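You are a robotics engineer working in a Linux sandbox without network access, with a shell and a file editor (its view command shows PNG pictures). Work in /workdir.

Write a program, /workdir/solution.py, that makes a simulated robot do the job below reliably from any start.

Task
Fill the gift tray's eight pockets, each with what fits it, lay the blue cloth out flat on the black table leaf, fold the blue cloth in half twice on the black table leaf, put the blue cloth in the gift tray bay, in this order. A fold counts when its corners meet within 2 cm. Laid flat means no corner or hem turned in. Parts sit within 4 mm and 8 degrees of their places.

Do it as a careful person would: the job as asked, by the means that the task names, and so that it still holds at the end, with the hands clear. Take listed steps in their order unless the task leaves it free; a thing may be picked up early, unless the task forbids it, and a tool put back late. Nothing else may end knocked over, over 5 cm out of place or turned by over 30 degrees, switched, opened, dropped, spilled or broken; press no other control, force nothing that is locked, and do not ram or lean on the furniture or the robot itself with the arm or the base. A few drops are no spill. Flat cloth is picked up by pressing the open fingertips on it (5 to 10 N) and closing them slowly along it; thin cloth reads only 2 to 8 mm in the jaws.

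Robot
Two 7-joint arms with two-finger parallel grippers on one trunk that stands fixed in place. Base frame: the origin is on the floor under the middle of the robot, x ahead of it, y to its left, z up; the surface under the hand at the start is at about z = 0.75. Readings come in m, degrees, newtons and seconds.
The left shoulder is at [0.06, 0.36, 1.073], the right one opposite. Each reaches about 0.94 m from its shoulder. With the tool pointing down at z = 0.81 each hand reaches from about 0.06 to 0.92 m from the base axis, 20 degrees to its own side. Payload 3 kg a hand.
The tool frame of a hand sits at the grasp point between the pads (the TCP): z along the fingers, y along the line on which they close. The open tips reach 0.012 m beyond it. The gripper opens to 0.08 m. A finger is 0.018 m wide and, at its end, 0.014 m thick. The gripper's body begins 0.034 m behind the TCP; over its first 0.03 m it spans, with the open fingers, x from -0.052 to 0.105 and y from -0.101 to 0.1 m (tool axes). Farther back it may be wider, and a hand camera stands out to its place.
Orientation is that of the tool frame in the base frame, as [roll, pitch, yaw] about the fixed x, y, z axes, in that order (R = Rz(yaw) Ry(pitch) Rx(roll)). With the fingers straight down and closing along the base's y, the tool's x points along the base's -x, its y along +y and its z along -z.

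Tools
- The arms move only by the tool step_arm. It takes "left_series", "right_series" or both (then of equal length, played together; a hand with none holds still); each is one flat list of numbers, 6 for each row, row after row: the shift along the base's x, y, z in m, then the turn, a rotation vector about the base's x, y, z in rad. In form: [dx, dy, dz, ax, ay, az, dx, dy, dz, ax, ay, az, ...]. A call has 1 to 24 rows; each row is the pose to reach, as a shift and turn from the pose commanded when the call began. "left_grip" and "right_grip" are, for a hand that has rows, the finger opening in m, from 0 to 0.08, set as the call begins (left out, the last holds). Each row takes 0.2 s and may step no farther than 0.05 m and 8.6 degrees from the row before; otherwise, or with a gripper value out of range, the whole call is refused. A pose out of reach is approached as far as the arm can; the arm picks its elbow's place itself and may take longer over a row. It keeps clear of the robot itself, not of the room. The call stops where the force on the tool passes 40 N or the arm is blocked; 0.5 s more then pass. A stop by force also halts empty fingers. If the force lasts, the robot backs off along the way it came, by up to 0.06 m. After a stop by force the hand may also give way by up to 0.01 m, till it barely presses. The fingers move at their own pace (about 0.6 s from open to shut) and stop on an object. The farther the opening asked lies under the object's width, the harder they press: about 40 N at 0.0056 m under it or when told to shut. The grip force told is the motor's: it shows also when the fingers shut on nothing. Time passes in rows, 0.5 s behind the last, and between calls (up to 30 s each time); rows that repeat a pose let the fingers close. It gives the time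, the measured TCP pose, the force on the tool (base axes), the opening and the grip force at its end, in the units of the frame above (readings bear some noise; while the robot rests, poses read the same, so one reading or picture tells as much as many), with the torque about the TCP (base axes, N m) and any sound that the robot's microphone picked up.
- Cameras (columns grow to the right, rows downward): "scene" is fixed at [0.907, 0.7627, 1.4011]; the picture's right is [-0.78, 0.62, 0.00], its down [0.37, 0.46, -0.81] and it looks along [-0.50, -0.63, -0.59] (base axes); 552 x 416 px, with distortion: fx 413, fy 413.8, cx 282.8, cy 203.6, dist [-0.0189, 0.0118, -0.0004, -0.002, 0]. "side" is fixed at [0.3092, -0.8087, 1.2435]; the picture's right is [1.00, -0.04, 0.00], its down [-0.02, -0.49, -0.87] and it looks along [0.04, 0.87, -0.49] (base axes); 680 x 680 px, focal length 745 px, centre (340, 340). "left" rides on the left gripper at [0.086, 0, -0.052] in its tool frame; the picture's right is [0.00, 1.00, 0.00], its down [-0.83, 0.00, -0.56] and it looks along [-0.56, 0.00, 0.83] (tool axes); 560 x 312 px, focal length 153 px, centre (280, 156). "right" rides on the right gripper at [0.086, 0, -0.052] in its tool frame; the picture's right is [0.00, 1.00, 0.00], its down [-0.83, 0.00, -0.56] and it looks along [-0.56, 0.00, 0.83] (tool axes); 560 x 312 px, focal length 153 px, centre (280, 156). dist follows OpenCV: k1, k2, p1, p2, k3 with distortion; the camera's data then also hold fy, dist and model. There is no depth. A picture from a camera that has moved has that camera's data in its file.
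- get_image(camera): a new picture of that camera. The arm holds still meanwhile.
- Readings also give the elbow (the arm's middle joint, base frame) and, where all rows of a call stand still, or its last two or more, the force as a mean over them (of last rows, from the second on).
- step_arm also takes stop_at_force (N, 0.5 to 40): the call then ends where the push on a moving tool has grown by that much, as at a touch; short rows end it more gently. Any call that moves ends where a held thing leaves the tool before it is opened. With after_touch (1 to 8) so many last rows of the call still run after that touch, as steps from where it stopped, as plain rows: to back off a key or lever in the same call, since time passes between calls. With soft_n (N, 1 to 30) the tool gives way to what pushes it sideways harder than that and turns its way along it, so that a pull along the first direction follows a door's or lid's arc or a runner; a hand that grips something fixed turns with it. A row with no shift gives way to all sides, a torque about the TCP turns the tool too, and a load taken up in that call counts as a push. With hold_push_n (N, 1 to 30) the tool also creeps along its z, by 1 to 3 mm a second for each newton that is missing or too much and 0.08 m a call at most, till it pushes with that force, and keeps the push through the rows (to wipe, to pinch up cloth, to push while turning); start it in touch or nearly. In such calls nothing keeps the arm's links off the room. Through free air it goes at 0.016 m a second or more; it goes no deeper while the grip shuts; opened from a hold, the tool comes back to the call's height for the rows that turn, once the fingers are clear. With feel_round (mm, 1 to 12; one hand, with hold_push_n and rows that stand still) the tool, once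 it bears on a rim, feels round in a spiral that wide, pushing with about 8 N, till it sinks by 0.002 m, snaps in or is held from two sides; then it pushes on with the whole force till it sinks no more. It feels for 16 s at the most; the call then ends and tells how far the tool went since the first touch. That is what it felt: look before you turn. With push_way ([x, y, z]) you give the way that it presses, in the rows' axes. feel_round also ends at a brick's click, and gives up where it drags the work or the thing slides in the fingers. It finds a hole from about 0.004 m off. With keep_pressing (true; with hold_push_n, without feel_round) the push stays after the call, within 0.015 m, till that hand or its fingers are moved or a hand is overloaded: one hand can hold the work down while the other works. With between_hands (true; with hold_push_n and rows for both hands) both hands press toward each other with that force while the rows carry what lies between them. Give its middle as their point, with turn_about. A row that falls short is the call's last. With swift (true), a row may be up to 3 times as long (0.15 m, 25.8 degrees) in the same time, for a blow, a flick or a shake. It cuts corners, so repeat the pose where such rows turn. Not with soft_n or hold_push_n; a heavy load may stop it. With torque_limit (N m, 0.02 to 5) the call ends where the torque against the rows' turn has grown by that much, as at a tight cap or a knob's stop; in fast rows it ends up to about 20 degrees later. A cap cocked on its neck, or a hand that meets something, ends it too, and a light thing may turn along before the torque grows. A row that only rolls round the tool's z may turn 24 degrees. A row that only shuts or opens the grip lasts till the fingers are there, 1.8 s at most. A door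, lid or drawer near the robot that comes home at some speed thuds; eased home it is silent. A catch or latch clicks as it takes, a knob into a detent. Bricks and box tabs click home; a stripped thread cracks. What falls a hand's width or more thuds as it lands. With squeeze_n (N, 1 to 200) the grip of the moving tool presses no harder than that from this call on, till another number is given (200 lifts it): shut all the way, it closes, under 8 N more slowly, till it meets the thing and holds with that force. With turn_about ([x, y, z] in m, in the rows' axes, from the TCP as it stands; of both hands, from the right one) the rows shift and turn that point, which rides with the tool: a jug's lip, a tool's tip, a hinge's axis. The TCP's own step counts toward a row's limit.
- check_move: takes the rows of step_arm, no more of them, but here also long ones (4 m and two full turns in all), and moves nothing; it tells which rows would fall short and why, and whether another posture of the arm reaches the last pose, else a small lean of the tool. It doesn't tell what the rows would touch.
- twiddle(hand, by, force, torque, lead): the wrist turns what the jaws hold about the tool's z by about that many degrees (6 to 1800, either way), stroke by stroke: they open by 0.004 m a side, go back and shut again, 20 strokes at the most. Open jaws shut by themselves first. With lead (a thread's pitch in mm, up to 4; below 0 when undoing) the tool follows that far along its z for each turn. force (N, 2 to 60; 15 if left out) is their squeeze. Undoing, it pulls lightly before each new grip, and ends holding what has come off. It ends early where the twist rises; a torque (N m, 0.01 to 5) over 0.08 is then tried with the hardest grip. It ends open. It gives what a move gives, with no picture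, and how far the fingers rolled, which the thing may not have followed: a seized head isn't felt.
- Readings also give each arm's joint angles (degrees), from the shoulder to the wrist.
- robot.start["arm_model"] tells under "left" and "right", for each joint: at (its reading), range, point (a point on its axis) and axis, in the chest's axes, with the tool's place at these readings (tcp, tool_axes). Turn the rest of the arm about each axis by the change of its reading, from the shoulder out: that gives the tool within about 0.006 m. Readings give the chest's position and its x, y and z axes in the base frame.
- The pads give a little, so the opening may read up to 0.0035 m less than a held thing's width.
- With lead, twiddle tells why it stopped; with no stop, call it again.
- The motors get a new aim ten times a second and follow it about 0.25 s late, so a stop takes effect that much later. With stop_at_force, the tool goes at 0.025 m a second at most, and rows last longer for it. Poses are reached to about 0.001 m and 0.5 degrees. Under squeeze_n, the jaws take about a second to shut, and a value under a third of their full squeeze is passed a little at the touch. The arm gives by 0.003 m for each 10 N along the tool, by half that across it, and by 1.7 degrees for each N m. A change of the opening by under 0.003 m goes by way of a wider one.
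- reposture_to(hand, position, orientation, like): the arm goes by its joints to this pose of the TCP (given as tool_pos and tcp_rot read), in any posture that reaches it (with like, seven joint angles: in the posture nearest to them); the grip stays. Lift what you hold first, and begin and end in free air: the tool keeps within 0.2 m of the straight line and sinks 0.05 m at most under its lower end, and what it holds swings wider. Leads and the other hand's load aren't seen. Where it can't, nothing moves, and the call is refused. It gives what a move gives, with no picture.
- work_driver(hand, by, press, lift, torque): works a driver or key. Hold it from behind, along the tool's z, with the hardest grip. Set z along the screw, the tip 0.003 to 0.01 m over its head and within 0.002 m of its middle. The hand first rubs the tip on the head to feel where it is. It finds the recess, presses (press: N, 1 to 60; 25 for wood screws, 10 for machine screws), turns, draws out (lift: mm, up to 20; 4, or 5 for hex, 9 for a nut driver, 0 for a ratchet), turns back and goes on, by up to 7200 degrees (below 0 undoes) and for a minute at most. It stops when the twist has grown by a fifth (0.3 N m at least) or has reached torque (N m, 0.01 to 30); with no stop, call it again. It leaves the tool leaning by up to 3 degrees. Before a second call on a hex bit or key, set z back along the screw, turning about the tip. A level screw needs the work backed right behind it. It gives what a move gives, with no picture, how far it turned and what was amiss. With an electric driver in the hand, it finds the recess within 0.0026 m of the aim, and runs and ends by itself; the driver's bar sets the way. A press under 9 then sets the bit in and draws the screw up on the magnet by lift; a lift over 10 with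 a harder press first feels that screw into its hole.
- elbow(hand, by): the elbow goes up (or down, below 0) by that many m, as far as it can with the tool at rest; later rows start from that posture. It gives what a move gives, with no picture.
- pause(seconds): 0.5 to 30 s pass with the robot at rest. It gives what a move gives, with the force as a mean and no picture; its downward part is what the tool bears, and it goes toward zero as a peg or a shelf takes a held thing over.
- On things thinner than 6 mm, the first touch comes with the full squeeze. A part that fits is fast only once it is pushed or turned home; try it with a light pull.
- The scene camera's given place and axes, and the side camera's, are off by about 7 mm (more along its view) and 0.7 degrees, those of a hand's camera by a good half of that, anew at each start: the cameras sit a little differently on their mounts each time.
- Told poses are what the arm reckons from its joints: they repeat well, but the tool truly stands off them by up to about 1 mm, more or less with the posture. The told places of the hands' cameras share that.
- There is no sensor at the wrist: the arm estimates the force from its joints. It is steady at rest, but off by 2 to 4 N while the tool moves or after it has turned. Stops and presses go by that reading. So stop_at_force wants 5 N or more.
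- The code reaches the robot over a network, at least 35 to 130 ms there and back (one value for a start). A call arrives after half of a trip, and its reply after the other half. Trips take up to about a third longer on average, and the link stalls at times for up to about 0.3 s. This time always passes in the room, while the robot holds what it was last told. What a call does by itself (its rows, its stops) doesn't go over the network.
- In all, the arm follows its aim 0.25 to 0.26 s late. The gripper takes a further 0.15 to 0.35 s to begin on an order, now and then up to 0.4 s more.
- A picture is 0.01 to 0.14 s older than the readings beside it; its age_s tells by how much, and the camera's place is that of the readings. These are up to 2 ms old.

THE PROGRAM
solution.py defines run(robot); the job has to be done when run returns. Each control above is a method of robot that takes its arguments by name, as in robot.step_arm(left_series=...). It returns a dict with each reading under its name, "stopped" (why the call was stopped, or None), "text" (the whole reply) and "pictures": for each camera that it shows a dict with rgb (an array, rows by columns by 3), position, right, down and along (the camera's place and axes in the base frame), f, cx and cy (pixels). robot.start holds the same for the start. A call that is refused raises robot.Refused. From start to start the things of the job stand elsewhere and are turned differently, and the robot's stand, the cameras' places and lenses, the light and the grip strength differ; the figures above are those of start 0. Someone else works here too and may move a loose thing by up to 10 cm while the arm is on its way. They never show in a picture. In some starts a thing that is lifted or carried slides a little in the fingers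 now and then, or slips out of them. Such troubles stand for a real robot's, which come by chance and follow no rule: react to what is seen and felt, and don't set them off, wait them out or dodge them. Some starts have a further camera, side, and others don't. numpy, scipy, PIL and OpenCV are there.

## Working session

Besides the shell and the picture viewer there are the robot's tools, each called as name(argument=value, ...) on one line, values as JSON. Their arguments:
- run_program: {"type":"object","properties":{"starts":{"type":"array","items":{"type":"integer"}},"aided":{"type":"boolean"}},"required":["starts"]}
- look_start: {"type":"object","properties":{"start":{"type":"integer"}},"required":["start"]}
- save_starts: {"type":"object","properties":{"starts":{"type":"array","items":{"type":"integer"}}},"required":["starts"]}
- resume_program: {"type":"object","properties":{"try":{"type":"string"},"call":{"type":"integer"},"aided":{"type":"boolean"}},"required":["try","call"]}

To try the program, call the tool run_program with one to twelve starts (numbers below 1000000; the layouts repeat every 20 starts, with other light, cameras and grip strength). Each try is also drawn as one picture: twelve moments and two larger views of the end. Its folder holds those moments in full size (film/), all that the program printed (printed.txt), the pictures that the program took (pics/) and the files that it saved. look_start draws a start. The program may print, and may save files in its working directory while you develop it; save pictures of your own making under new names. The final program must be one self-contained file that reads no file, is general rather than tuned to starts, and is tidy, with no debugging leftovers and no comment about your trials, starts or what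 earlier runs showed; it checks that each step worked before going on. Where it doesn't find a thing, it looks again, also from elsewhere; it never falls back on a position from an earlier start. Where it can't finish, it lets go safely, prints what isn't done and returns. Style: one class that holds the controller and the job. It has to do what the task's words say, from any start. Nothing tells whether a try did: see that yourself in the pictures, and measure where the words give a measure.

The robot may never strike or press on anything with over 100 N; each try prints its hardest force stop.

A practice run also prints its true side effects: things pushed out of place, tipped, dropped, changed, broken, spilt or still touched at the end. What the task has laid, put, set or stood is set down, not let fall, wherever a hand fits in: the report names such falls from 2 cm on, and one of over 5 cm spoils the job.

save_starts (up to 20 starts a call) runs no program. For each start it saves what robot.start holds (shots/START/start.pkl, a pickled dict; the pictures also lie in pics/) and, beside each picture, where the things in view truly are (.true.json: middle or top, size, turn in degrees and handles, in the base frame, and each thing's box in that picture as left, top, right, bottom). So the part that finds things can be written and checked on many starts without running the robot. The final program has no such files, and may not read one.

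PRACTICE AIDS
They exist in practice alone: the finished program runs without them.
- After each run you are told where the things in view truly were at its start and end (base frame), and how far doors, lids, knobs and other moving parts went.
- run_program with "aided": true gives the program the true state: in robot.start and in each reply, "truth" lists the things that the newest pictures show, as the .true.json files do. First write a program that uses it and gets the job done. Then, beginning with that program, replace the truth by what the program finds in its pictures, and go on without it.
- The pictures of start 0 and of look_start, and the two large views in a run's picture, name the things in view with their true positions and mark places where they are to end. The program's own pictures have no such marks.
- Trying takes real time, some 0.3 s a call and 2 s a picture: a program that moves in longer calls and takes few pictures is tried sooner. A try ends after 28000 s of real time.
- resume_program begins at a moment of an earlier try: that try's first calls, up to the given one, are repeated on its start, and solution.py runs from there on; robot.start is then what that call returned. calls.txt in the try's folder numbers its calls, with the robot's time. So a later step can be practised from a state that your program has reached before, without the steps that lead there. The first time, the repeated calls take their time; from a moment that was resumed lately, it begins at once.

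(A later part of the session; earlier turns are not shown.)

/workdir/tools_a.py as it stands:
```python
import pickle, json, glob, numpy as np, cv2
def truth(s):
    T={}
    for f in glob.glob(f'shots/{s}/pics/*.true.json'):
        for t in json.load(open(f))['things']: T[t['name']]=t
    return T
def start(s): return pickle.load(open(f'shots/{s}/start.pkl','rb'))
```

View /workdir/tmp/all_scene0.png

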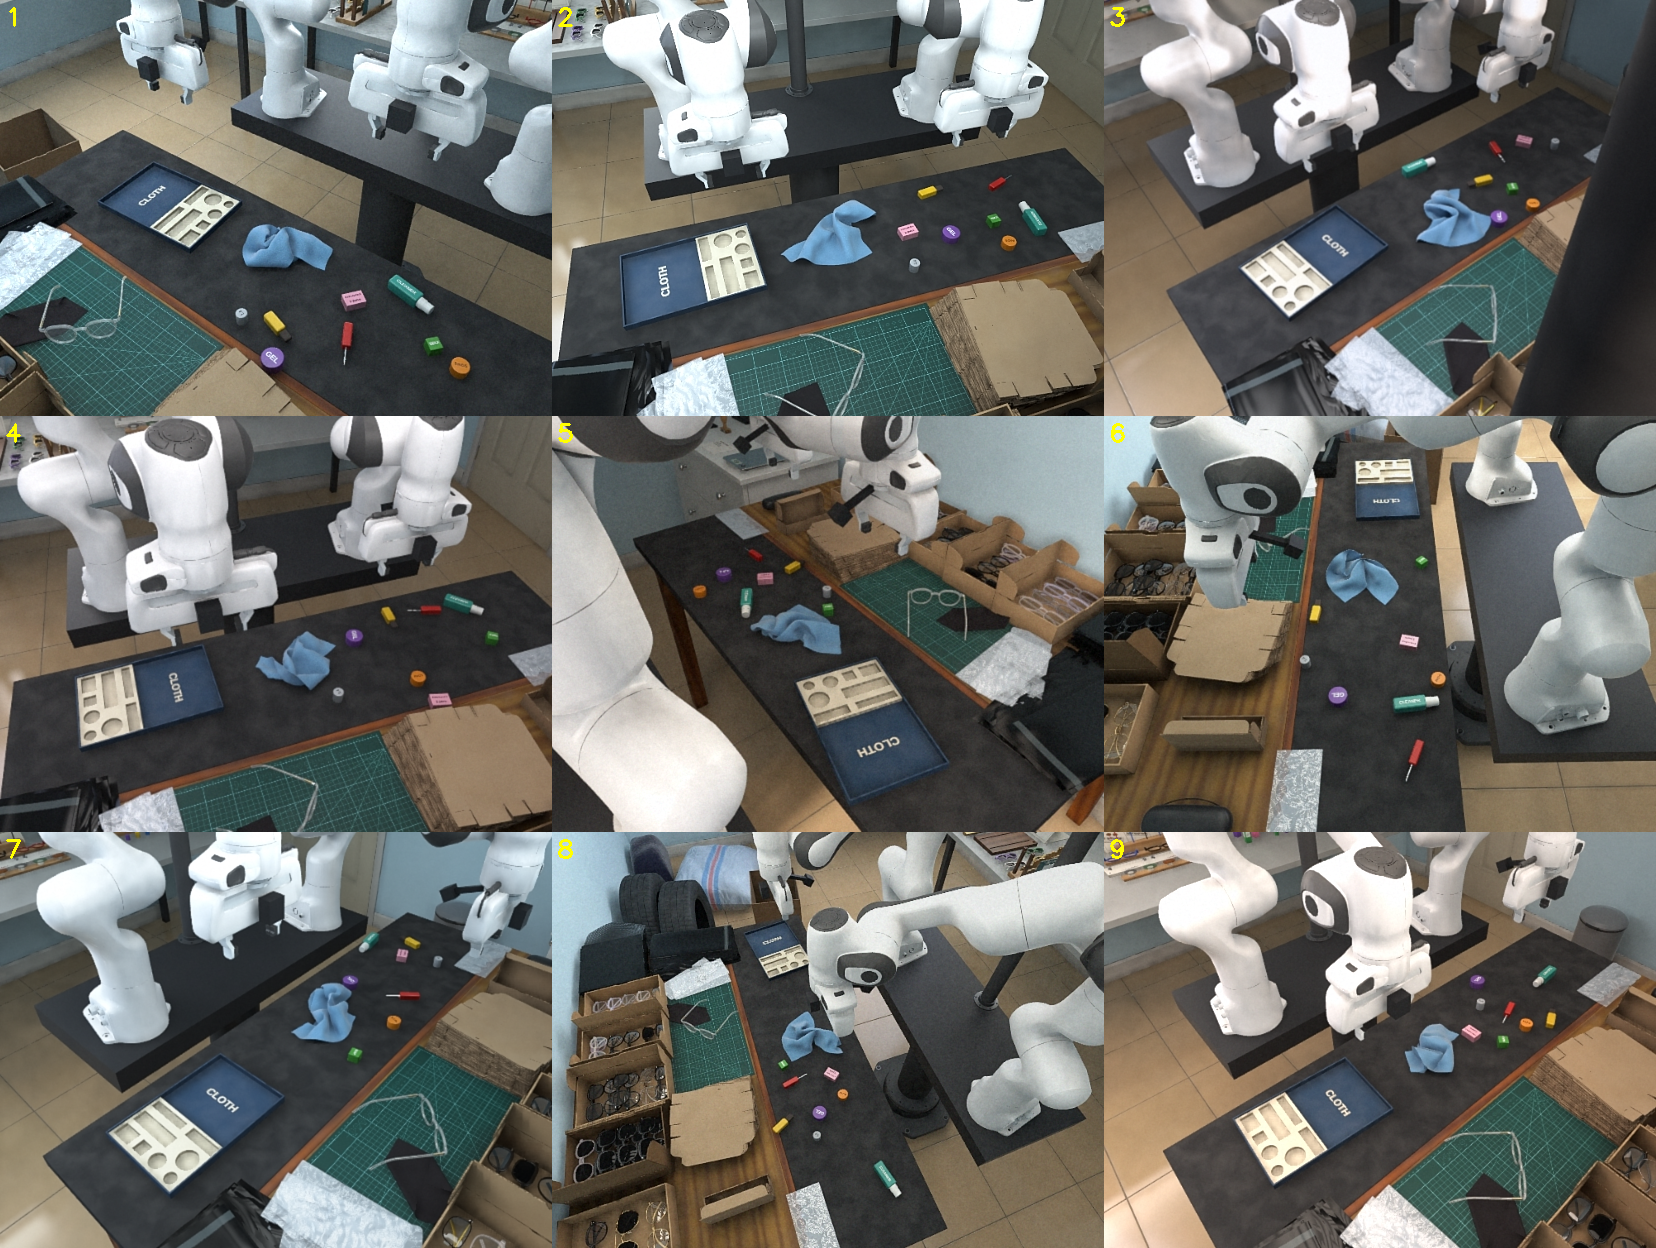

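```bash
cd /workdir; cat >> tools_a.py <<'E'
def project(p,P):
    P=np.asarray(P,float); d=P-np.array(p['position'])
    x=d@np.array(p['right']); y=d@np.array(p['down']); z=d@np.array(p['along'])
    x=x/z;y=y/z
    if 'dist' in p and p['dist'] is not None:
        k1,k2,p1,p2,k3=p['dist']; r=x*x+y*y; k=1+k1*r+k2*r*r+k3*r**3
        x,y=x*k+2*p1*x*y+p2*(r+2*x*x), y*k+p1*(r+2*y*y)+2*p2*x*y
    return np.stack([p['f']*x+p['cx'],p.get('fy',p['f'])*y+p['cy']],-1)
def rect(p,c,yaw,w,h,z,res=0.001):
    u,v=np.meshgrid(np.arange(-w/2,w/2,res),np.arange(h/2,-h/2,-res))
    a=np.radians(yaw); X=c[0]+u*np.cos(a)-v*np.sin(a); Y=c[1]+u*np.sin(a)+v*np.cos(a)
    q=project(p,np.stack([X,Y,X*0+z],-1)).astype(np.float32)-0.5
    return cv2.remap(p['rgb'],q[...,0],q[...,1],cv2.INTER_CUBIC)
E
python3 -c "
from tools_a import *
ims=[]
for s in range(20):
    T=truth(s); P=start(s)['pictures']; t=T['gift tray']
    im=rect(P['side'],t['centre'],t['yaw'],0.22,0.32,0.764)[...,::-1].copy()
    cv2.putText(im,str(s),(5,25),0,0.8,(0,255,255),2); ims.append(im)
    print(s,P['side']['position'],P['side']['f'],P['scene'].get('model'),P['scene']['f'],P['scene'].get('dist'))
cv2.imwrite('tmp/a.png',np.vstack([np.hstack(ims[i*7:i*7+7]+[ims[0]*0]*(i==2)) for i in range(3)]))
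import collections
S=collections.defaultdict(set)
for s in range(20):
    T=truth(s); L=T['black table leaf']['top']
    for n,t in T.items():
        if 'size' in t: S[n].add((tuple(t['size']),t.get('tilt')))
    ps=np.array([t['centre'] for n,t in T.items() if 'tilt' in t and n!='gift tray'])
    print(s,len(ps),(ps-L).min(0)[:2].round(3),(ps-L).max(0)[:2].round(3), ps.min(0)[:2],ps.max(0)[:2], min(np.linalg.norm(a-b) for i,a in enumerate(ps) for b in ps[:i]).round(3))
print(dict(S))
"
```

```text
0 [ 0.3092 -0.8087  1.2435] 745.3 radial 413.0 [-0.0189  0.0118 -0.0004 -0.002   0.    ]
1 [ 0.998  -1.1441  1.3232] 934.1 radial 495.2 [-0.0189  0.0118 -0.0004 -0.002   0.    ]
2 [ 0.237  -0.9286  1.3172] 867.1 radial 469.2 [-0.0189  0.0118 -0.0004 -0.002   0.    ]
3 [1.0663 0.6403 1.1481] 759.9 radial 552.7 [-0.0189  0.0118 -0.0004 -0.002   0.    ]
4 [0.1214 0.8856 1.2661] 725.1 radial 470.8 [-0.0189  0.0118 -0.0004 -0.002   0.    ]
5 [0.5407 0.8791 1.1663] 793.1 radial 463.1 [-0.0189  0.0118 -0.0004 -0.002   0.    ]
6 [ 0.2387 -0.87    1.3178] 732.4 radial 423.5 [-0.0189  0.0118 -0.0004 -0.002   0.    ]
7 [0.8624 0.691  1.3117] 779.3 radial 459.9 [-0.0189  0.0118 -0.0004 -0.002   0.    ]
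8 [ 0.6939 -1.1068  1.0801] 790.9 radial 345.2 [-0.0189  0.0118 -0.0004 -0.002   0.    ]
9 [0.3782 0.8844 1.0762] 788.8 radial 424.0 [-0.0189  0.0118 -0.0004 -0.002   0.    ]
10 [ 0.9364 -1.122   1.2494] 934.1 radial 494.1 [-0.0189  0.0118 -0.0004 -0.002   0.    ]
11 [0.5779 0.8593 1.1567] 801.1 radial 367.6 [-0.0189  0.0118 -0.0004 -0.002   0.    ]
12 [ 0.9215 -0.8195  1.2473] 691.1 radial 488.1 [-0.0189  0.0118 -0.0004 -0.002   0.    ]
13 [0.2194 0.8941 1.0763] 814.9 radial 487.3 [-0.0189  0.0118 -0.0004 -0.002   0.    ]
14 [ 0.1094 -0.8907  1.3059] 855.0 radial 448.9 [-0.0189  0.0118 -0.0004 -0.002   0.    ]
15 [0.1142 1.2482 1.2929] 934.1 radial 552.7 [-0.0189  0.0118 -0.0004 -0.002   0.    ]
16 [ 0.2663 -0.8795  1.2478] 830.5 radial 440.4 [-0.0189  0.0118 -0.0004 -0.002   0.    ]
17 [ 0.43   -0.9547  1.0817] 830.5 radial 342.8 [-0.0189  0.0118 -0.0004 -0.002   0.    ]
18 [0.2763 1.0753 1.1946] 934.1 radial 552.7 [-0.0189  0.0118 -0.0004 -0.002   0.    ]
19 [ 0.116  -1.1556  1.4463] 934.1 radial 404.7 [-0.0189  0.0118 -0.0004 -0.002   0.    ]
0 8 [-0.044  0.031] [0.166 0.473] [0.374 0.131] [0.584 0.573] 0.07
1 8 [-0.1    0.051] [0.168 0.414] [0.518 0.051] [0.786 0.414] 0.054
2 8 [-0.102  0.068] [0.105 0.393] [0.416 0.068] [0.623 0.393] 0.07
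3 8 [-0.13   0.038] [0.154 0.396] [0.388 0.038] [0.672 0.396] 0.072
4 8 [-0.089  0.01 ] [0.172 0.423] [0.379 0.06 ] [0.64  0.473] 0.069
5 8 [-0.12  -0.021] [0.145 0.334] [0.348 0.029] [0.613 0.384] 0.074
6 8 [-0.139 -0.065] [0.156 0.46 ] [ 0.279 -0.015] [0.574 0.51 ] 0.076
7 8 [-0.139 -0.075] [0.112 0.456] [ 0.279 -0.125] [0.53  0.406] 0.09
8 8 [-0.071  0.065] [0.149 0.491] [0.447 0.015] [0.667 0.441] 0.064
9 8 [-0.101  0.066] [0.124 0.401] [0.367 0.016] [0.592 0.351] 0.06
10 8 [-0.12   0.013] [0.134 0.383] [0.348 0.063] [0.602 0.433] 0.073
11 8 [-0.117  0.079] [0.166 0.475] [ 0.501 -0.021] [0.784 0.375] 0.081
12 8 [-0.116  0.121] [0.156 0.418] [0.402 0.121] [0.674 0.418] 0.064
13 8 [-0.122 -0.118] [0.167 0.407] [ 0.296 -0.118] [0.585 0.407] 0.092
14 8 [-0.119  0.124] [0.086 0.468] [0.299 0.124] [0.504 0.468] 0.072
15 8 [-0.113  0.134] [0.162 0.385] [0.305 0.184] [0.58  0.435] 0.069
16 8 [-0.133 -0.022] [0.172 0.362] [0.435 0.028] [0.74  0.412] 0.094
17 8 [-0.072  0.093] [0.136 0.43 ] [0.296 0.093] [0.504 0.43 ] 0.086
18 8 [-0.138 -0.066] [0.148 0.303] [ 0.33  -0.116] [0.616 0.253] 0.067
19 8 [-0.105  0.066] [0.166 0.383] [0.463 0.016] [0.734 0.333] 0.079
{'gift tray': {((0.186, 0.284, 0.016), 0)}, 'cleaner bottle': {((0.096, 0.026, 0.026), 0)}, 'mini driver': {((0.084, 0.016, 0.016), 0)}, 'lens brush': {((0.068, 0.02, 0.018), 0)}, 'gel pot': {((0.04, 0.04, 0.022), 0)}, 'pad pot': {((0.031, 0.031, 0.02), 0)}, 'screw vial': {((0.022, 0.022, 0.026), 0)}, 'hook box': {((0.04, 0.028, 0.018), 0)}, 'wax cube': {((0.024, 0.024, 0.022), 0)}, 'black table leaf': {((1.28, 0.32), None)}, 'gift tray bay': {((0.176, 0.158), None)}}
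```

View /workdir/tmp/a.png

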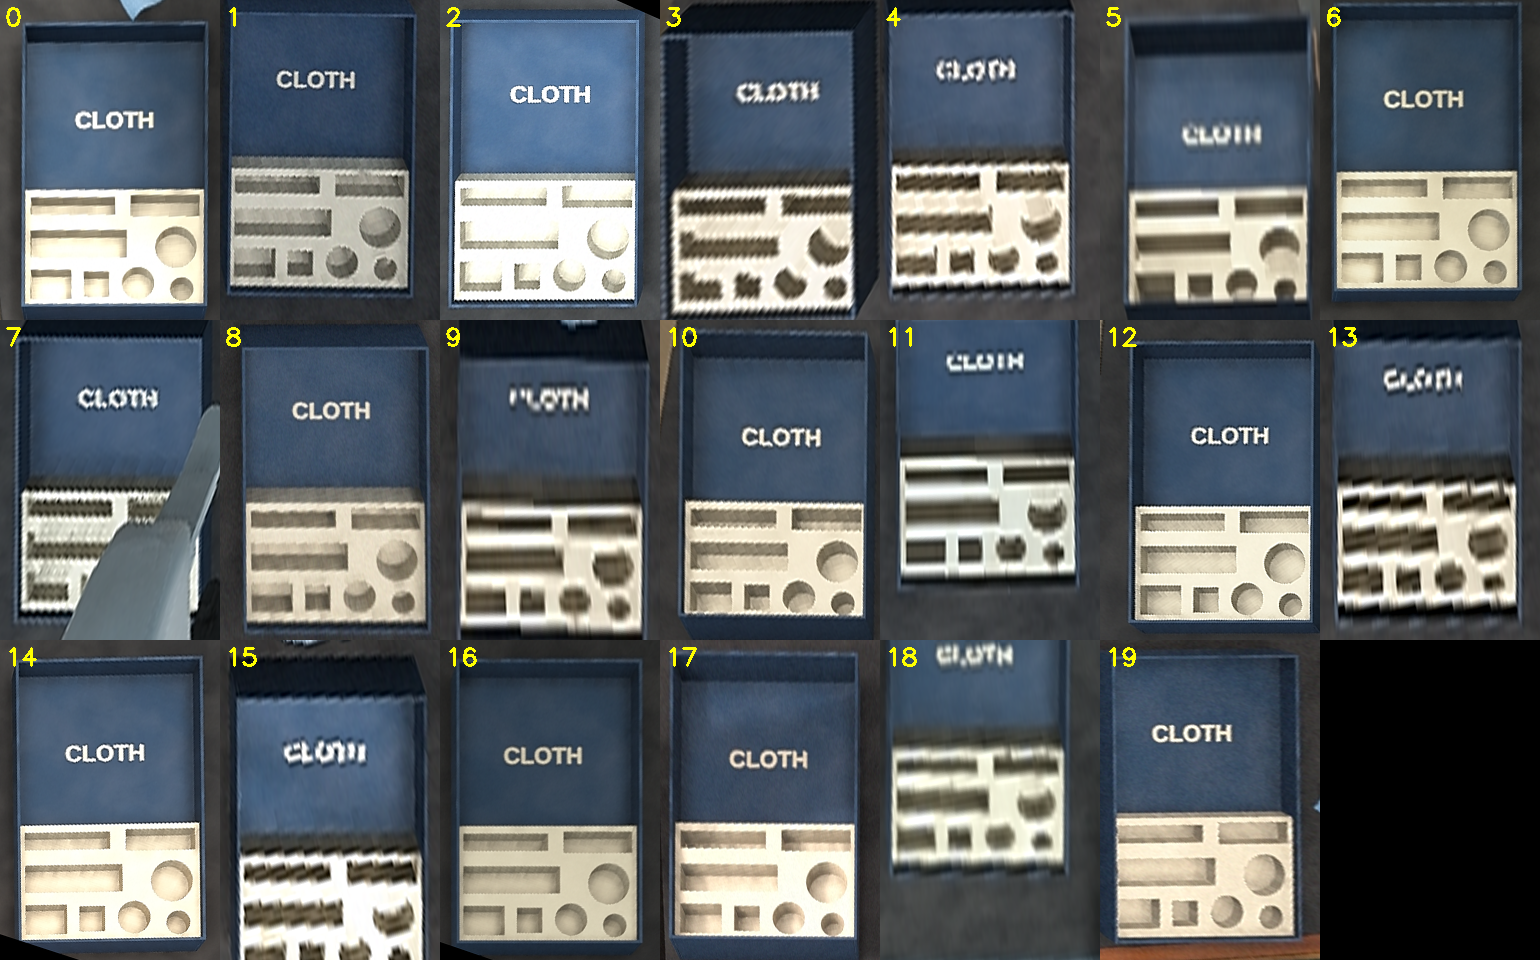

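```bash
cd /workdir; cat > solution.py <<'E'
import numpy as np, time, pickle, os
from scipy.spatial.transform import Rotation as Rot
def down(yaw, pitch=0):
    return Rot.from_euler('z',yaw,degrees=True)*Rot.from_euler('y',pitch,degrees=True)*Rot.from_euler('xyz',[180,0,180],degrees=True)
class C:
    def __init__(s,robot):
        s.r=robot; s.last=robot.start
        s.cmd={h:(np.array(s.last[h+'_tool_pos']),Rot.from_euler('xyz',s.last[h+'_tcp_rot'],degrees=True)) for h in('left','right')}
        s.n=0
    def move(s,h,p,R,grip=None,step=0.045,**k):
        p0,R0=s.cmd[h]; d=np.array(p)-p0; w=(R*R0.inv()).as_rotvec()
        n=int(max(1,np.ceil(np.linalg.norm(d)/step),np.ceil(np.linalg.norm(w)/0.14)))
        rows=[list(d*i/n)+list(w*i/n) for i in range(1,n+1)]
        a={h+'_series':[float(x) for r in rows for x in r]}
        if grip is not None: a[h+'_grip']=grip
        t=time.time()
        s.last=s.r.step_arm(**a,**k); s.cmd[h]=(np.array(p),R)
        print('move',n,round(time.time()-t,2),s.last['clock'],p,s.last[h+'_tool_pos'],s.last[h+'_tcp_rot'],s.last['stopped'],list(s.last.get('pictures',{})))
        return s.last
    def pic(s,c):
        t=time.time(); r=s.r.get_image(camera=c); print('pic',round(time.time()-t,2),r.get('clock'))
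        pickle.dump(r,open(f'p{s.n:03d}.pkl','wb')); s.n+=1
        return r
def run(robot):
    print(os.getcwd(), os.listdir('.'), os.cpu_count(), dir(robot))
    c=C(robot)
    T={t['name']:t for t in robot.start['truth']}
    t=T['gift tray']; a=np.radians(t['yaw']); ctr=np.array(t['centre'][:2])+0.08*np.array([np.sin(a),-np.cos(a)])
    r=c.move('right',[*ctr,0.9],down(0)); print(r['text']); print(r.keys())
    r=c.pic('right'); print(r['text']); print(r.keys()); print(r['truth'])
    for yaw,z in ((0,0.81),(80,0.81),(0,0.85),(-80,0.81)):
        c.move('right',[*ctr,z],down(yaw)); c.pic('right')
    c.move('right',[ctr[0]+0.1,ctr[1],0.88],down(0,34)); c.pic('right')
    print(robot.check_move(left_series=[0,-0.9,-0.2,0,0,0])['text'])
    for n in ('cleaner bottle','mini driver','lens brush','gel pot','pad pot','screw vial','hook box','wax cube'):
        t=T[n]
        c.move('left',[*t['centre'][:2],0.82],down((t['yaw']+90)%180-90)); c.pic('left')
    t=T['blue cloth']
    c.move('left',[0.45,0.3,0.92],down(0))
    c.move('left',[t['centre'][0]+0.1,t['centre'][1],0.95],down(0,34)); c.pic('left')
    c.pic('side');c.pic('scene')
E
```

```text
(no output)
```

run_program(starts=[0], aided=true)

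```text
start 0: the program ran to its end; ended at 35 s after 34 calls; force stops 0; side effects: none; picture: runs/002_start0/film.png
truly, at the start (base frame, m): gift tray middle [0.382, -0.228, 0.758], turned -7.0 degrees; cleaner bottle middle [0.398, 0.32, 0.763], turned -135.0 degrees; mini driver middle [0.54, 0.131, 0.758], turned -135.0 degrees; lens brush middle [0.529, 0.256, 0.759], turned -170.0 degrees; gel pot middle [0.429, 0.208, 0.761], turned -27.0 degrees; pad pot middle [0.492, 0.573, 0.76], turned -49.0 degrees; screw vial middle [0.584, 0.356, 0.763], turned 23.0 degrees; hook box middle [0.517, 0.337, 0.759], turned -8.0 degrees; wax cube middle [0.374, 0.414, 0.761], turned -104.0 degrees; blue cloth middle [0.392, 0.049, 0.765], its own corners [[0.362, 0.155, 0.751], [0.368, 0.041, 0.75], [0.42, -0.065, 0.751], [0.458, 0.119, 0.751]], 35% lying open; black table leaf top [0.418, 0.1, 0.75], turned -90.0 degrees; gift tray bay top [0.389, -0.17, 0.753], turned -7.0 degrees; box near end wall middle [0.646, 0.266, 0.806], turned to 3.0 degrees (shut 0.0, open 90.0); box near end wall middle [0.645, 0.264, 0.803], turned to 0.0 degrees (shut 0.0, open 90.0); corner tab middle [0.641, 0.219, 0.807], turned to 5.0 degrees (shut 0.0, open 90.0); corner tab middle [0.654, 0.312, 0.805], turned to 0.0 degrees (shut 0.0, open 90.0)
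truly, at the end (base frame, m): gift tray middle [0.382, -0.228, 0.758], turned -7.0 degrees; cleaner bottle middle [0.398, 0.32, 0.763], turned -135.0 degrees; mini driver middle [0.54, 0.131, 0.758], turned -135.0 degrees; lens brush middle [0.529, 0.256, 0.759], turned -170.0 degrees; gel pot middle [0.429, 0.208, 0.761], turned -27.0 degrees; pad pot middle [0.492, 0.573, 0.76], turned -49.0 degrees; screw vial middle [0.584, 0.356, 0.763], turned 23.0 degrees; hook box middle [0.517, 0.337, 0.759], turned -8.0 degrees; wax cube middle [0.374, 0.414, 0.761], turned -104.0 degrees; blue cloth middle [0.392, 0.049, 0.765], its own corners [[0.362, 0.155, 0.751], [0.368, 0.041, 0.75], [0.42, -0.065, 0.751], [0.458, 0.119, 0.751]], 35% lying open; black table leaf top [0.418, 0.1, 0.75], turned -90.0 degrees; gift tray bay top [0.389, -0.17, 0.753], turned -7.0 degrees; left temple arm middle [0.65, -0.059, 0.779], turned to -0.0 degrees (shut 85.0, open 0.0); corner tab middle [0.641, 0.219, 0.807], turned to 5.0 degrees (shut 0.0, open 90.0); corner tab middle [0.641, 0.217, 0.804], turned to 0.0 degrees (shut 0.0, open 90.0); clear plastic bag middle [0.713, -0.315, 0.758], its own corners [[0.603, -0.291, 0.759], [0.623, -0.381, 0.762], [0.827, -0.338, 0.753], [0.809, -0.248, 0.759]], 100% lying open
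truly, parts that move: box near end wall turns from 0 (shut) to 90 (open) degrees: 3 at the start, 3 to 3 on the way, 3 at the end; box near end wall turns from 0 (shut) to 90 (open) degrees: 0 at the start, 0 to 0 on the way, 0 at the end; corner tab turns from 0 (shut) to 90 (open) degrees: 5 at the start, 0 to 5 on the way, 5 at the end; corner tab turns from 0 (shut) to 90 (open) degrees: 0 at the start, 0 to 0 on the way, 0 at the end; lid ear turns from 0 (shut) to 90 (open) degrees: 90 at the start, 0 to 90 on the way, 0 at the end; box near end wall turns from 0 (shut) to 90 (open) degrees: 90 at the start, 3 to 90 on the way, 3 at the end; posting box lid turns from 90 (shut) to 0 (open) degrees: 0 at the start, 0 to 0 on the way, 0 at the end; corner tab turns from 0 (shut) to 90 (open) degrees: 90 at the start, 0 to 90 on the way, 90 at the end
.803], 'moves': 'turns', 'axis': [0.13, 0.99, -0.01], 'pivot': [0.668, 0.318, 0.803], 'now': 0.0, 'shut_open': [0.0, 90.0]}, {'name': 'corner tab', 'centre': [0.641, 0.219, 0.807], 'moves': 'turns', 'axis': [0.14, 0.99, -0.01], 'pivot': [0.671, 0.319, 0.805], 'now': 5.0, 'shut_open': [0.0, 90.0]}, {'name': 'corner tab', 'centre': [0.654, 0.312, 0.805], 'moves': 'turns', 'axis': [0.14, 0.99, -0.01], 'pivot': [0.671, 0.319, 0.805], 'now': 0.0, 'shut_open': [0.0, 90.0]}]
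move 2 0.86 3.1 [np.float64(0.3722504525275882), np.float64(-0.30740369213130575), 0.81] [0.3726, -0.3074, 0.8094] [-180.0, -0.1, 180.0] None []
pic 0.4 None
move 10 1.55 5.7 [np.float64(0.3722504525275882), np.float64(-0.30740369213130575), 0.81] [0.3725, -0.3074, 0.8093] [179.8, 0.0, -99.9] None []
pic 0.89 None
move 10 1.36 8.3 [np.float64(0.3722504525275882), np.float64(-0.30740369213130575), 0.85] [0.3719, -0.3078, 0.8503] [179.7, 0.0, 179.7] None []
pic 0.48 None
move 10 1.45 10.9 [np.float64(0.3722504525275882), np.float64(-0.30740369213130575), 0.81] [0.3719, -0.3075, 0.8103] [180.0, 0.1, 99.9] None []
pic 0.79 None
move 11 1.48 13.8 [np.float64(0.47225045252758824), np.float64(-0.30740369213130575), 0.88] [0.472, -0.3074, 0.8801] [179.9, -34.0, -179.7] None []
pic 0.58 None
left hand would fall short: row 1 (row 1: the arm would meet the other arm; short by 0.464 m and 0.0 degrees; no clear posture reaches the last pose from here)
move 6 1.29 15.6 [0.398, 0.32, 0.82] [0.3977, 0.3195, 0.8195] [-180.0, -0.1, -134.8] None []
pic 0.46 None
move 6 1.25 17.4 [0.54, 0.131, 0.82] [0.5396, 0.1306, 0.8194] [179.7, -0.2, -135.1] None []
pic 0.76 None
move 5 1.1 19.2 [0.529, 0.256, 0.82] [0.5293, 0.2559, 0.8202] [-179.8, 0.0, -170.1] None []
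pic 0.45 None
move 5 0.84 20.9 [0.429, 0.208, 0.82] [0.4291, 0.2081, 0.8201] [-179.8, 0.1, 153.0] None []
pic 0.44 None
move 9 1.45 23.6 [0.492, 0.573, 0.82] [0.4921, 0.5731, 0.8198] [-179.9, 0.1, 131.2] None []
pic 0.71 None
move 9 1.61 26.0 [0.584, 0.356, 0.82] [0.5842, 0.3565, 0.8199] [179.9, -0.3, -156.6] None []
pic 0.65 None
move 4 0.85 27.4 [0.517, 0.337, 0.82] [0.5164, 0.3366, 0.8202] [179.8, 0.1, 172.1] None []
pic 0.51 None
move 11 1.96 30.3 [0.374, 0.414, 0.82] [0.3739, 0.4134, 0.8199] [179.9, 0.0, -103.9] None []
pic 0.69 None
move 10 2.04 32.9 [0.45, 0.3, 0.92] [0.4494, 0.2993, 0.9201] [179.7, 0.0, 179.7] None []
move 6 1.17 34.8 [0.492, 0.049, 0.95] [0.4918, 0.0483, 0.9494] [179.7, -33.9, -179.9] None []
pic 0.5 None
pic 1.1 None
pic 0.86 None
```

```bash
cd /workdir; ls runs/002_start0 runs/002_start0/pics | head -60; cut -c1-600 runs/002_start0/printed.txt | head -32; head -5 runs/002_start0/calls.txt | cut -c1-300
python3 -c "
import pickle,glob,cv2,numpy as np
fs=sorted(glob.glob('runs/002_start0/**/p0*.pkl',recursive=True))
ims=[list(pickle.load(open(f,'rb'))['pictures'].values())[0]['rgb'][...,::-1] for f in fs[:15]]
cv2.imwrite('tmp/a.png',np.vstack([np.hstack(ims[i*3:i*3+3]) for i in range(5)]))
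"
```

```text
runs/002_start0:
calls.txt
film
film.png
p000.pkl
p001.pkl
p002.pkl
p003.pkl
p004.pkl
p005.pkl
p006.pkl
p007.pkl
p008.pkl
p009.pkl
p010.pkl
p011.pkl
p012.pkl
p013.pkl
p014.pkl
p015.pkl
p016.pkl
pics
printed.txt
solution.py

runs/002_start0/pics:
000_left.json
000_left.png
000_right.json
000_right.png
000_scene.json
000_scene.png
000_side.json
000_side.png
002_right.json
002_right.png
004_right.json
004_right.png
007_right.json
007_right.png
009_right.json
009_right.png
012_right.json
012_right.png
014_right.json
014_right.png
017_left.json
017_left.png
020_left.json
020_left.png
022_left.json
022_left.png
024_left.json
024_left.png
027_left.json
027_left.png
029_left.json
029_left.png
031_left.json
031_left.png
/workdir/runs/002_start0 ['.link', 'solution.py', 'printed.txt', 'pics'] 2 ['Refused', '__class__', '__delattr__', '__dict__', '__dir__', '__doc__', '__eq__', '__firstlineno__', '__format__', '__ge__', '__getattr__', '__getattribute__', '__getstate__', '__gt__', '__hash__', '__init__', '__init_subclass__', '__le__', '__lt__', '__module__', '__ne__', '__new__', '__reduce__', '__reduce_ex__', '__repr__', '__setattr__', '__sizeof__', '__static_attributes__', '__str__', '__subclasshook__', '__weakref__', '_answer', '_n', 'start']
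move 7 1.36 2.0 [np.float64(0.3722504525275882), np.float64(-0.30740369213130575), 0.9] [0.3723, -0.3078, 0.8996] [179.9, 0.1, 180.0] None []
clock: 2.0
left_tool_pos: [0.472, 0.2942, 0.9978]
left_tcp_rot: [180.0, 0.1, 179.9]
left_force: [0.2, -0.1, 0.3]
left_ft_torque: [-0.04, -0.09, 0.01]
left_finger_gap: 0.08
left_finger_force: 0.1
left_joint angles: [4.0, -16.8, 5.1, 148.6, 2.0, 48.1, 7.5]
left_elbow: [0.0469, 0.354, 1.3991]
right_tool_pos: [0.3723, -0.3078, 0.8996]
right_tcp_rot: [179.9, 0.1, 180.0]
right_force: [-1.0, 1.1, -0.7]
right_ft_torque: [0.05, -0.16, 0.15]
right_finger_gap: 0.08
right_finger_force: 0.1
right_joint angles: [10.0, -20.9, -0.7, 170.8, -0.3, 29.9, 9.6]
right_elbow: [0.0253, -0.3669, 1.3979]
right joints allow a turn about the tool's z of: [150.0, -260.0]
chest position: [0.0001, 0.0002, 1.073]
chest axes: [[1.0, -0.0001, 0.0], [0.0001, 1.0, -0.0001], [0.0, 0.0001, 1.0]]
dict_keys(['stopped', 'text', 'clock', 'left_tool_pos', 'left_tcp_rot', 'left_force', 'left_ft_torque', 'left_finger_gap', 'left_finger_force', 'left_joint angles', 'left_elbow', 'right_tool_pos', 'right_tcp_rot', 'right_force', 'right_ft_torque', 'right_finger_gap', 'right_finger_force', 'right_joint angles', 'right_elbow', "right joints allow a turn about the tool's z of", 'chest position', 'chest axes', 'truth', 'pictures'])
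pic 0.56 None
taken
dict_keys(['stopped', 'text', 'taken', 'truth', 'pictures'])
[{'name': 'gift tray', 'centre': [0.382, -0.228, 0.758], 'size': [0.186, 0.284, 0.016], 'yaw': -7.0, 'tilt': 0, 'foot_top_z': [0.75, 0.766]}, {'name': 'cleaner bottle', 'centre': [0.398, 0.32, 0.763], 'size': [0.096, 0.026, 0.026], 'yaw': -135.0, 'tilt': 0, 'foot_top_z': [0.75, 0.776]}, {'name': 'mini driver', 'centre': [0.54, 0.131, 0.758], 'size': [0.084, 0.016, 0.016], 'yaw': -135.0, 'tilt': 0, 'foot_top_z': [0.75, 0.766]}, {'name': 'lens brush', 'centre': [0.529, 0.256, 0.759], 'size': [0.068, 0.02, 0.018], 'yaw': -170.0, 'tilt': 0, 'foot_top_z': [0.75, 0.768]}, {'name': 'gel pot', 'centre
move 2 0.86 3.1 [np.float64(0.3722504525275882), np.float64(-0.30740369213130575), 0.81] [0.3726, -0.3074, 0.8094] [-180.0, -0.1, 180.0] None []
pic 0.4 None
move 10 1.55 5.7 [np.float64(0.3722504525275882), np.float64(-0.30740369213130575), 0.81] [0.3725, -0.3074, 0.8093] [179.8, 0.0, -99.9] None []
pic 0.89 None
move 10 1.36 8.3 [np.float64(0.3722504525275882), np.float64(-0.30740369213130575), 0.85] [0.3719, -0.3078, 0.8503] [179.7, 0.0, 179.7] None []
1 2.0 s step_arm
2 2.0 s get_image
3 3.1 s step_arm
4 3.2 s get_image
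5 5.7 s step_arm
```

View /workdir/tmp/a.png

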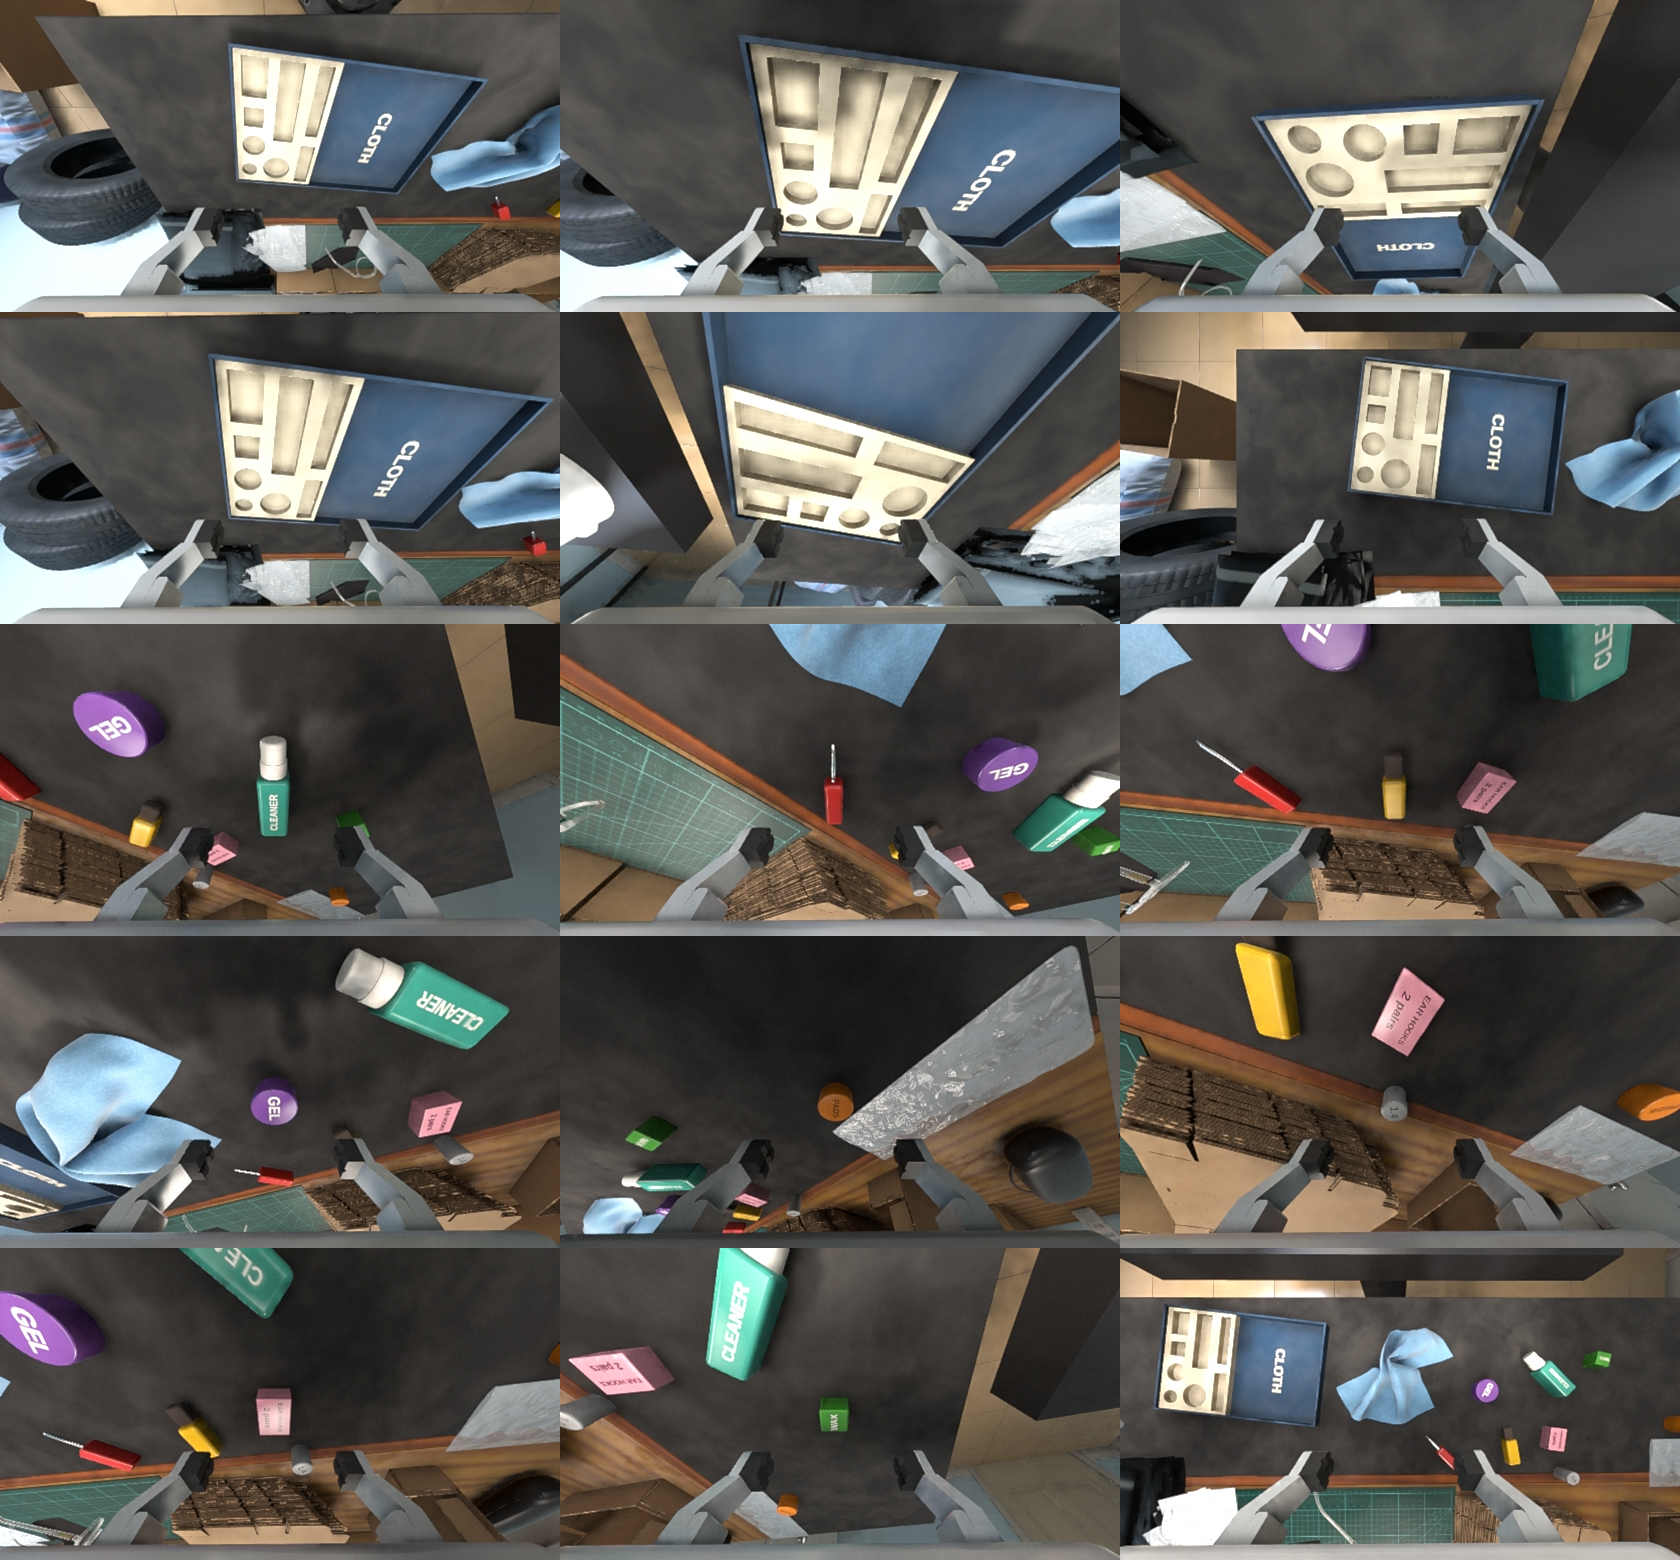

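```bash
cd /workdir; cat > dev0.py <<'E'
import numpy as np, time, pickle, os
from scipy.spatial.transform import Rotation as Rot
np.set_printoptions(precision=4,suppress=True,linewidth=200)
def down(yaw, pitch=0, roll=0):
    return Rot.from_euler('z',yaw,degrees=True)*Rot.from_euler('y',pitch,degrees=True)*Rot.from_euler('x',roll,degrees=True)*Rot.from_euler('xyz',[180,0,180],degrees=True)
class C:
    def __init__(s,robot):
        s.r=robot; s.last=robot.start
        if 'left_tool_pos' not in s.last: s.last=robot.pause(seconds=0.5)
        s.cmd={h:s.meas(h) for h in('left','right')}
        s.n=0; s.v=True
    def meas(s,h): return (np.array(s.last[h+'_tool_pos']),Rot.from_euler('xyz',s.last[h+'_tcp_rot'],degrees=True))
    def path(s,paths,grip=None,step=0.045,hold=0,**k):
        hs=list(paths); poses={h:[] for h in hs}; cur={h:s.cmd[h] for h in hs}
        for i in range(len(paths[hs[0]])):
            seg={}
            for h in hs:
                p,R=paths[h][i]; p=cur[h][0] if p is None else np.array(p,float); R=cur[h][1] if R is None else R
                seg[h]=(cur[h][0],cur[h][1],p-cur[h][0],(R*cur[h][1].inv()).as_rotvec()); cur[h]=(p,R)
            n=int(max(max(1,np.ceil(np.linalg.norm(g[2])/step),np.ceil(np.linalg.norm(g[3])/0.14)) for g in seg.values()))
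            for h,g in seg.items(): poses[h]+=[(g[0]+g[2]*j/n,Rot.from_rotvec(g[3]*j/n)*g[1]) for j in range(1,n+1)]
        for h in hs: poses[h]+=[poses[h][-1]]*hold
        for i in range(0,len(poses[hs[0]]),24):
            a={}
            for h in hs:
                ch=poses[h][i:i+24]; p0,R0=s.cmd[h]
                a[h+'_series']=[float(x) for p,R in ch for x in [*(p-p0),*(R*R0.inv()).as_rotvec()]]
                if grip is not None: a[h+'_grip']=grip
                s.cmd[h]=ch[-1]
            t=time.time(); s.last=s.r.step_arm(**a,**k)
            for h in hs:
                m=s.meas(h)
                if s.v: print(h[0],s.last['clock'],f'({time.time()-t:.1f})',s.cmd[h][0],m[0],'F',s.last[h+'_force'],'gap',s.last[h+'_finger_gap'],s.last[h+'_finger_force'],s.last['stopped'],s.extra())
                if s.last['stopped'] or 'hold_push_n' in k or (np.linalg.norm(m[0]-s.cmd[h][0])>0.0015 and np.linalg.norm(s.last[h+'_force'])<4): s.cmd[h]=(m[0],s.cmd[h][1] if not s.last['stopped'] else m[1])
            if s.last['stopped']: break
        return s.last
    def extra(s):
        return {k:v for k,v in s.last.items() if not k.startswith(('left_','right_','chest','left joints','right joints')) and k not in('text','truth','pictures','clock','stopped')} or ''
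    def move(s,h,p=None,R=None,**k): return s.path({h:[(p,R)]},**k)
    def by(s,h,d,**k): return s.move(h,s.cmd[h][0]+d,**k)
    def pic(s,c):
        r=s.r.get_image(camera=c); r['last']={k:v for k,v in s.last.items() if k not in('truth','text')}
        pickle.dump(r,open(f'p{s.n:03d}.pkl','wb')); s.n+=1
        if 'truth' in r: s.T={t['name']:t for t in r['truth']}
        return r
    def cloth(s,cam='side'):
        s.pic(cam); t=s.T['blue cloth']; q=np.array(t['own_corners'])
        print('CLOTH',s.n-1,t['own_corners'],t['top_z'],t['lies_open'],np.linalg.norm(q-np.roll(q,1,0),axis=1)); return q
E
cat > show.py <<'E'
import sys,pickle,glob,cv2,numpy as np
from tools_a import project
run=sorted(glob.glob('runs/*'))[-1] if sys.argv[1]=='l' else glob.glob(f'runs/{sys.argv[1]}*')[0]
fs=sorted(glob.glob(run+'/p[0-9]*.pkl'))
if len(sys.argv)>2: fs=eval('fs['+sys.argv[2]+']')
ims=[]
for f in fs:
    r=pickle.load(open(f,'rb')); (n,p),=r['pictures'].items(); im=p['rgb'][...,::-1]
    T={t['name']:t for t in r.get('truth',[])}
    if n in('side','scene') and 'blue cloth' in T:
        c=np.array(T['blue cloth']['centre']); u=project(p,c); w=int(p['f']*0.46/np.linalg.norm(c-p['position']))
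        im=cv2.getRectSubPix(im,(w,int(w*0.75)),(float(u[0]),float(u[1])-w*0.05))
    elif n in('left','right'): im=im[:,72:488]
    im=cv2.resize(im,(376,282),interpolation=cv2.INTER_CUBIC); cv2.putText(im,f[-7:-4],(3,15),0,0.5,(0,255,255),1); ims.append(im)
while len(ims)%4: ims.append(ims[0]*0)
cv2.imwrite('tmp/a.png',np.vstack([np.hstack(ims[i:i+4]) for i in range(0,len(ims),4)]))
E
cat > solution.py <<'E'
import sys; sys.path.insert(0,'/workdir')
from dev0 import *
def run(robot):
    c=C(robot)
    q=c.cloth(); m=q.mean(0)
    c.move('right',[m[0]+0.1,m[1],0.9],down(0,34)); c.pic('right')
    i=np.argmin(q[:,1]); d=m-q[i]; d[2]=0; d/=np.linalg.norm(d); g=q[i]+0.025*d
    yaw=(np.degrees(np.arctan2(d[1],d[0]))+90)%180-90
    c.move('right',[g[0],g[1],0.83],down(yaw),grip=0.025); c.pic('right')
    c.move('right',[g[0],g[1],0.77])
    c.move('right',hold=5,hold_push_n=7); print(c.last['text']); c.pic('right')
    c.move('right',hold=7,hold_push_n=7,grip=0); c.pic('right')
    c.move('right',[g[0],g[1],0.82],step=0.02); c.cloth()
    c.move('right',[0.5,0,1.1],step=0.03); c.cloth(); c.pic('scene')
    c.move('right',[0.5,0.06,1.05],step=0.03)
    c.path({'right':[([0.5,-0.15,0.8],None),([0.5,-0.17,0.77],None)]},step=0.02); c.cloth()
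    c.move('right',grip=0.03,hold=3); c.pic('right')
    c.by('right',[0,0,0.1]); c.cloth()
    c.move('right',[m[0]+0.1,m[1],0.9],down(0,34),grip=0.08); c.pic('right')
E
```

```text
(no output)
```

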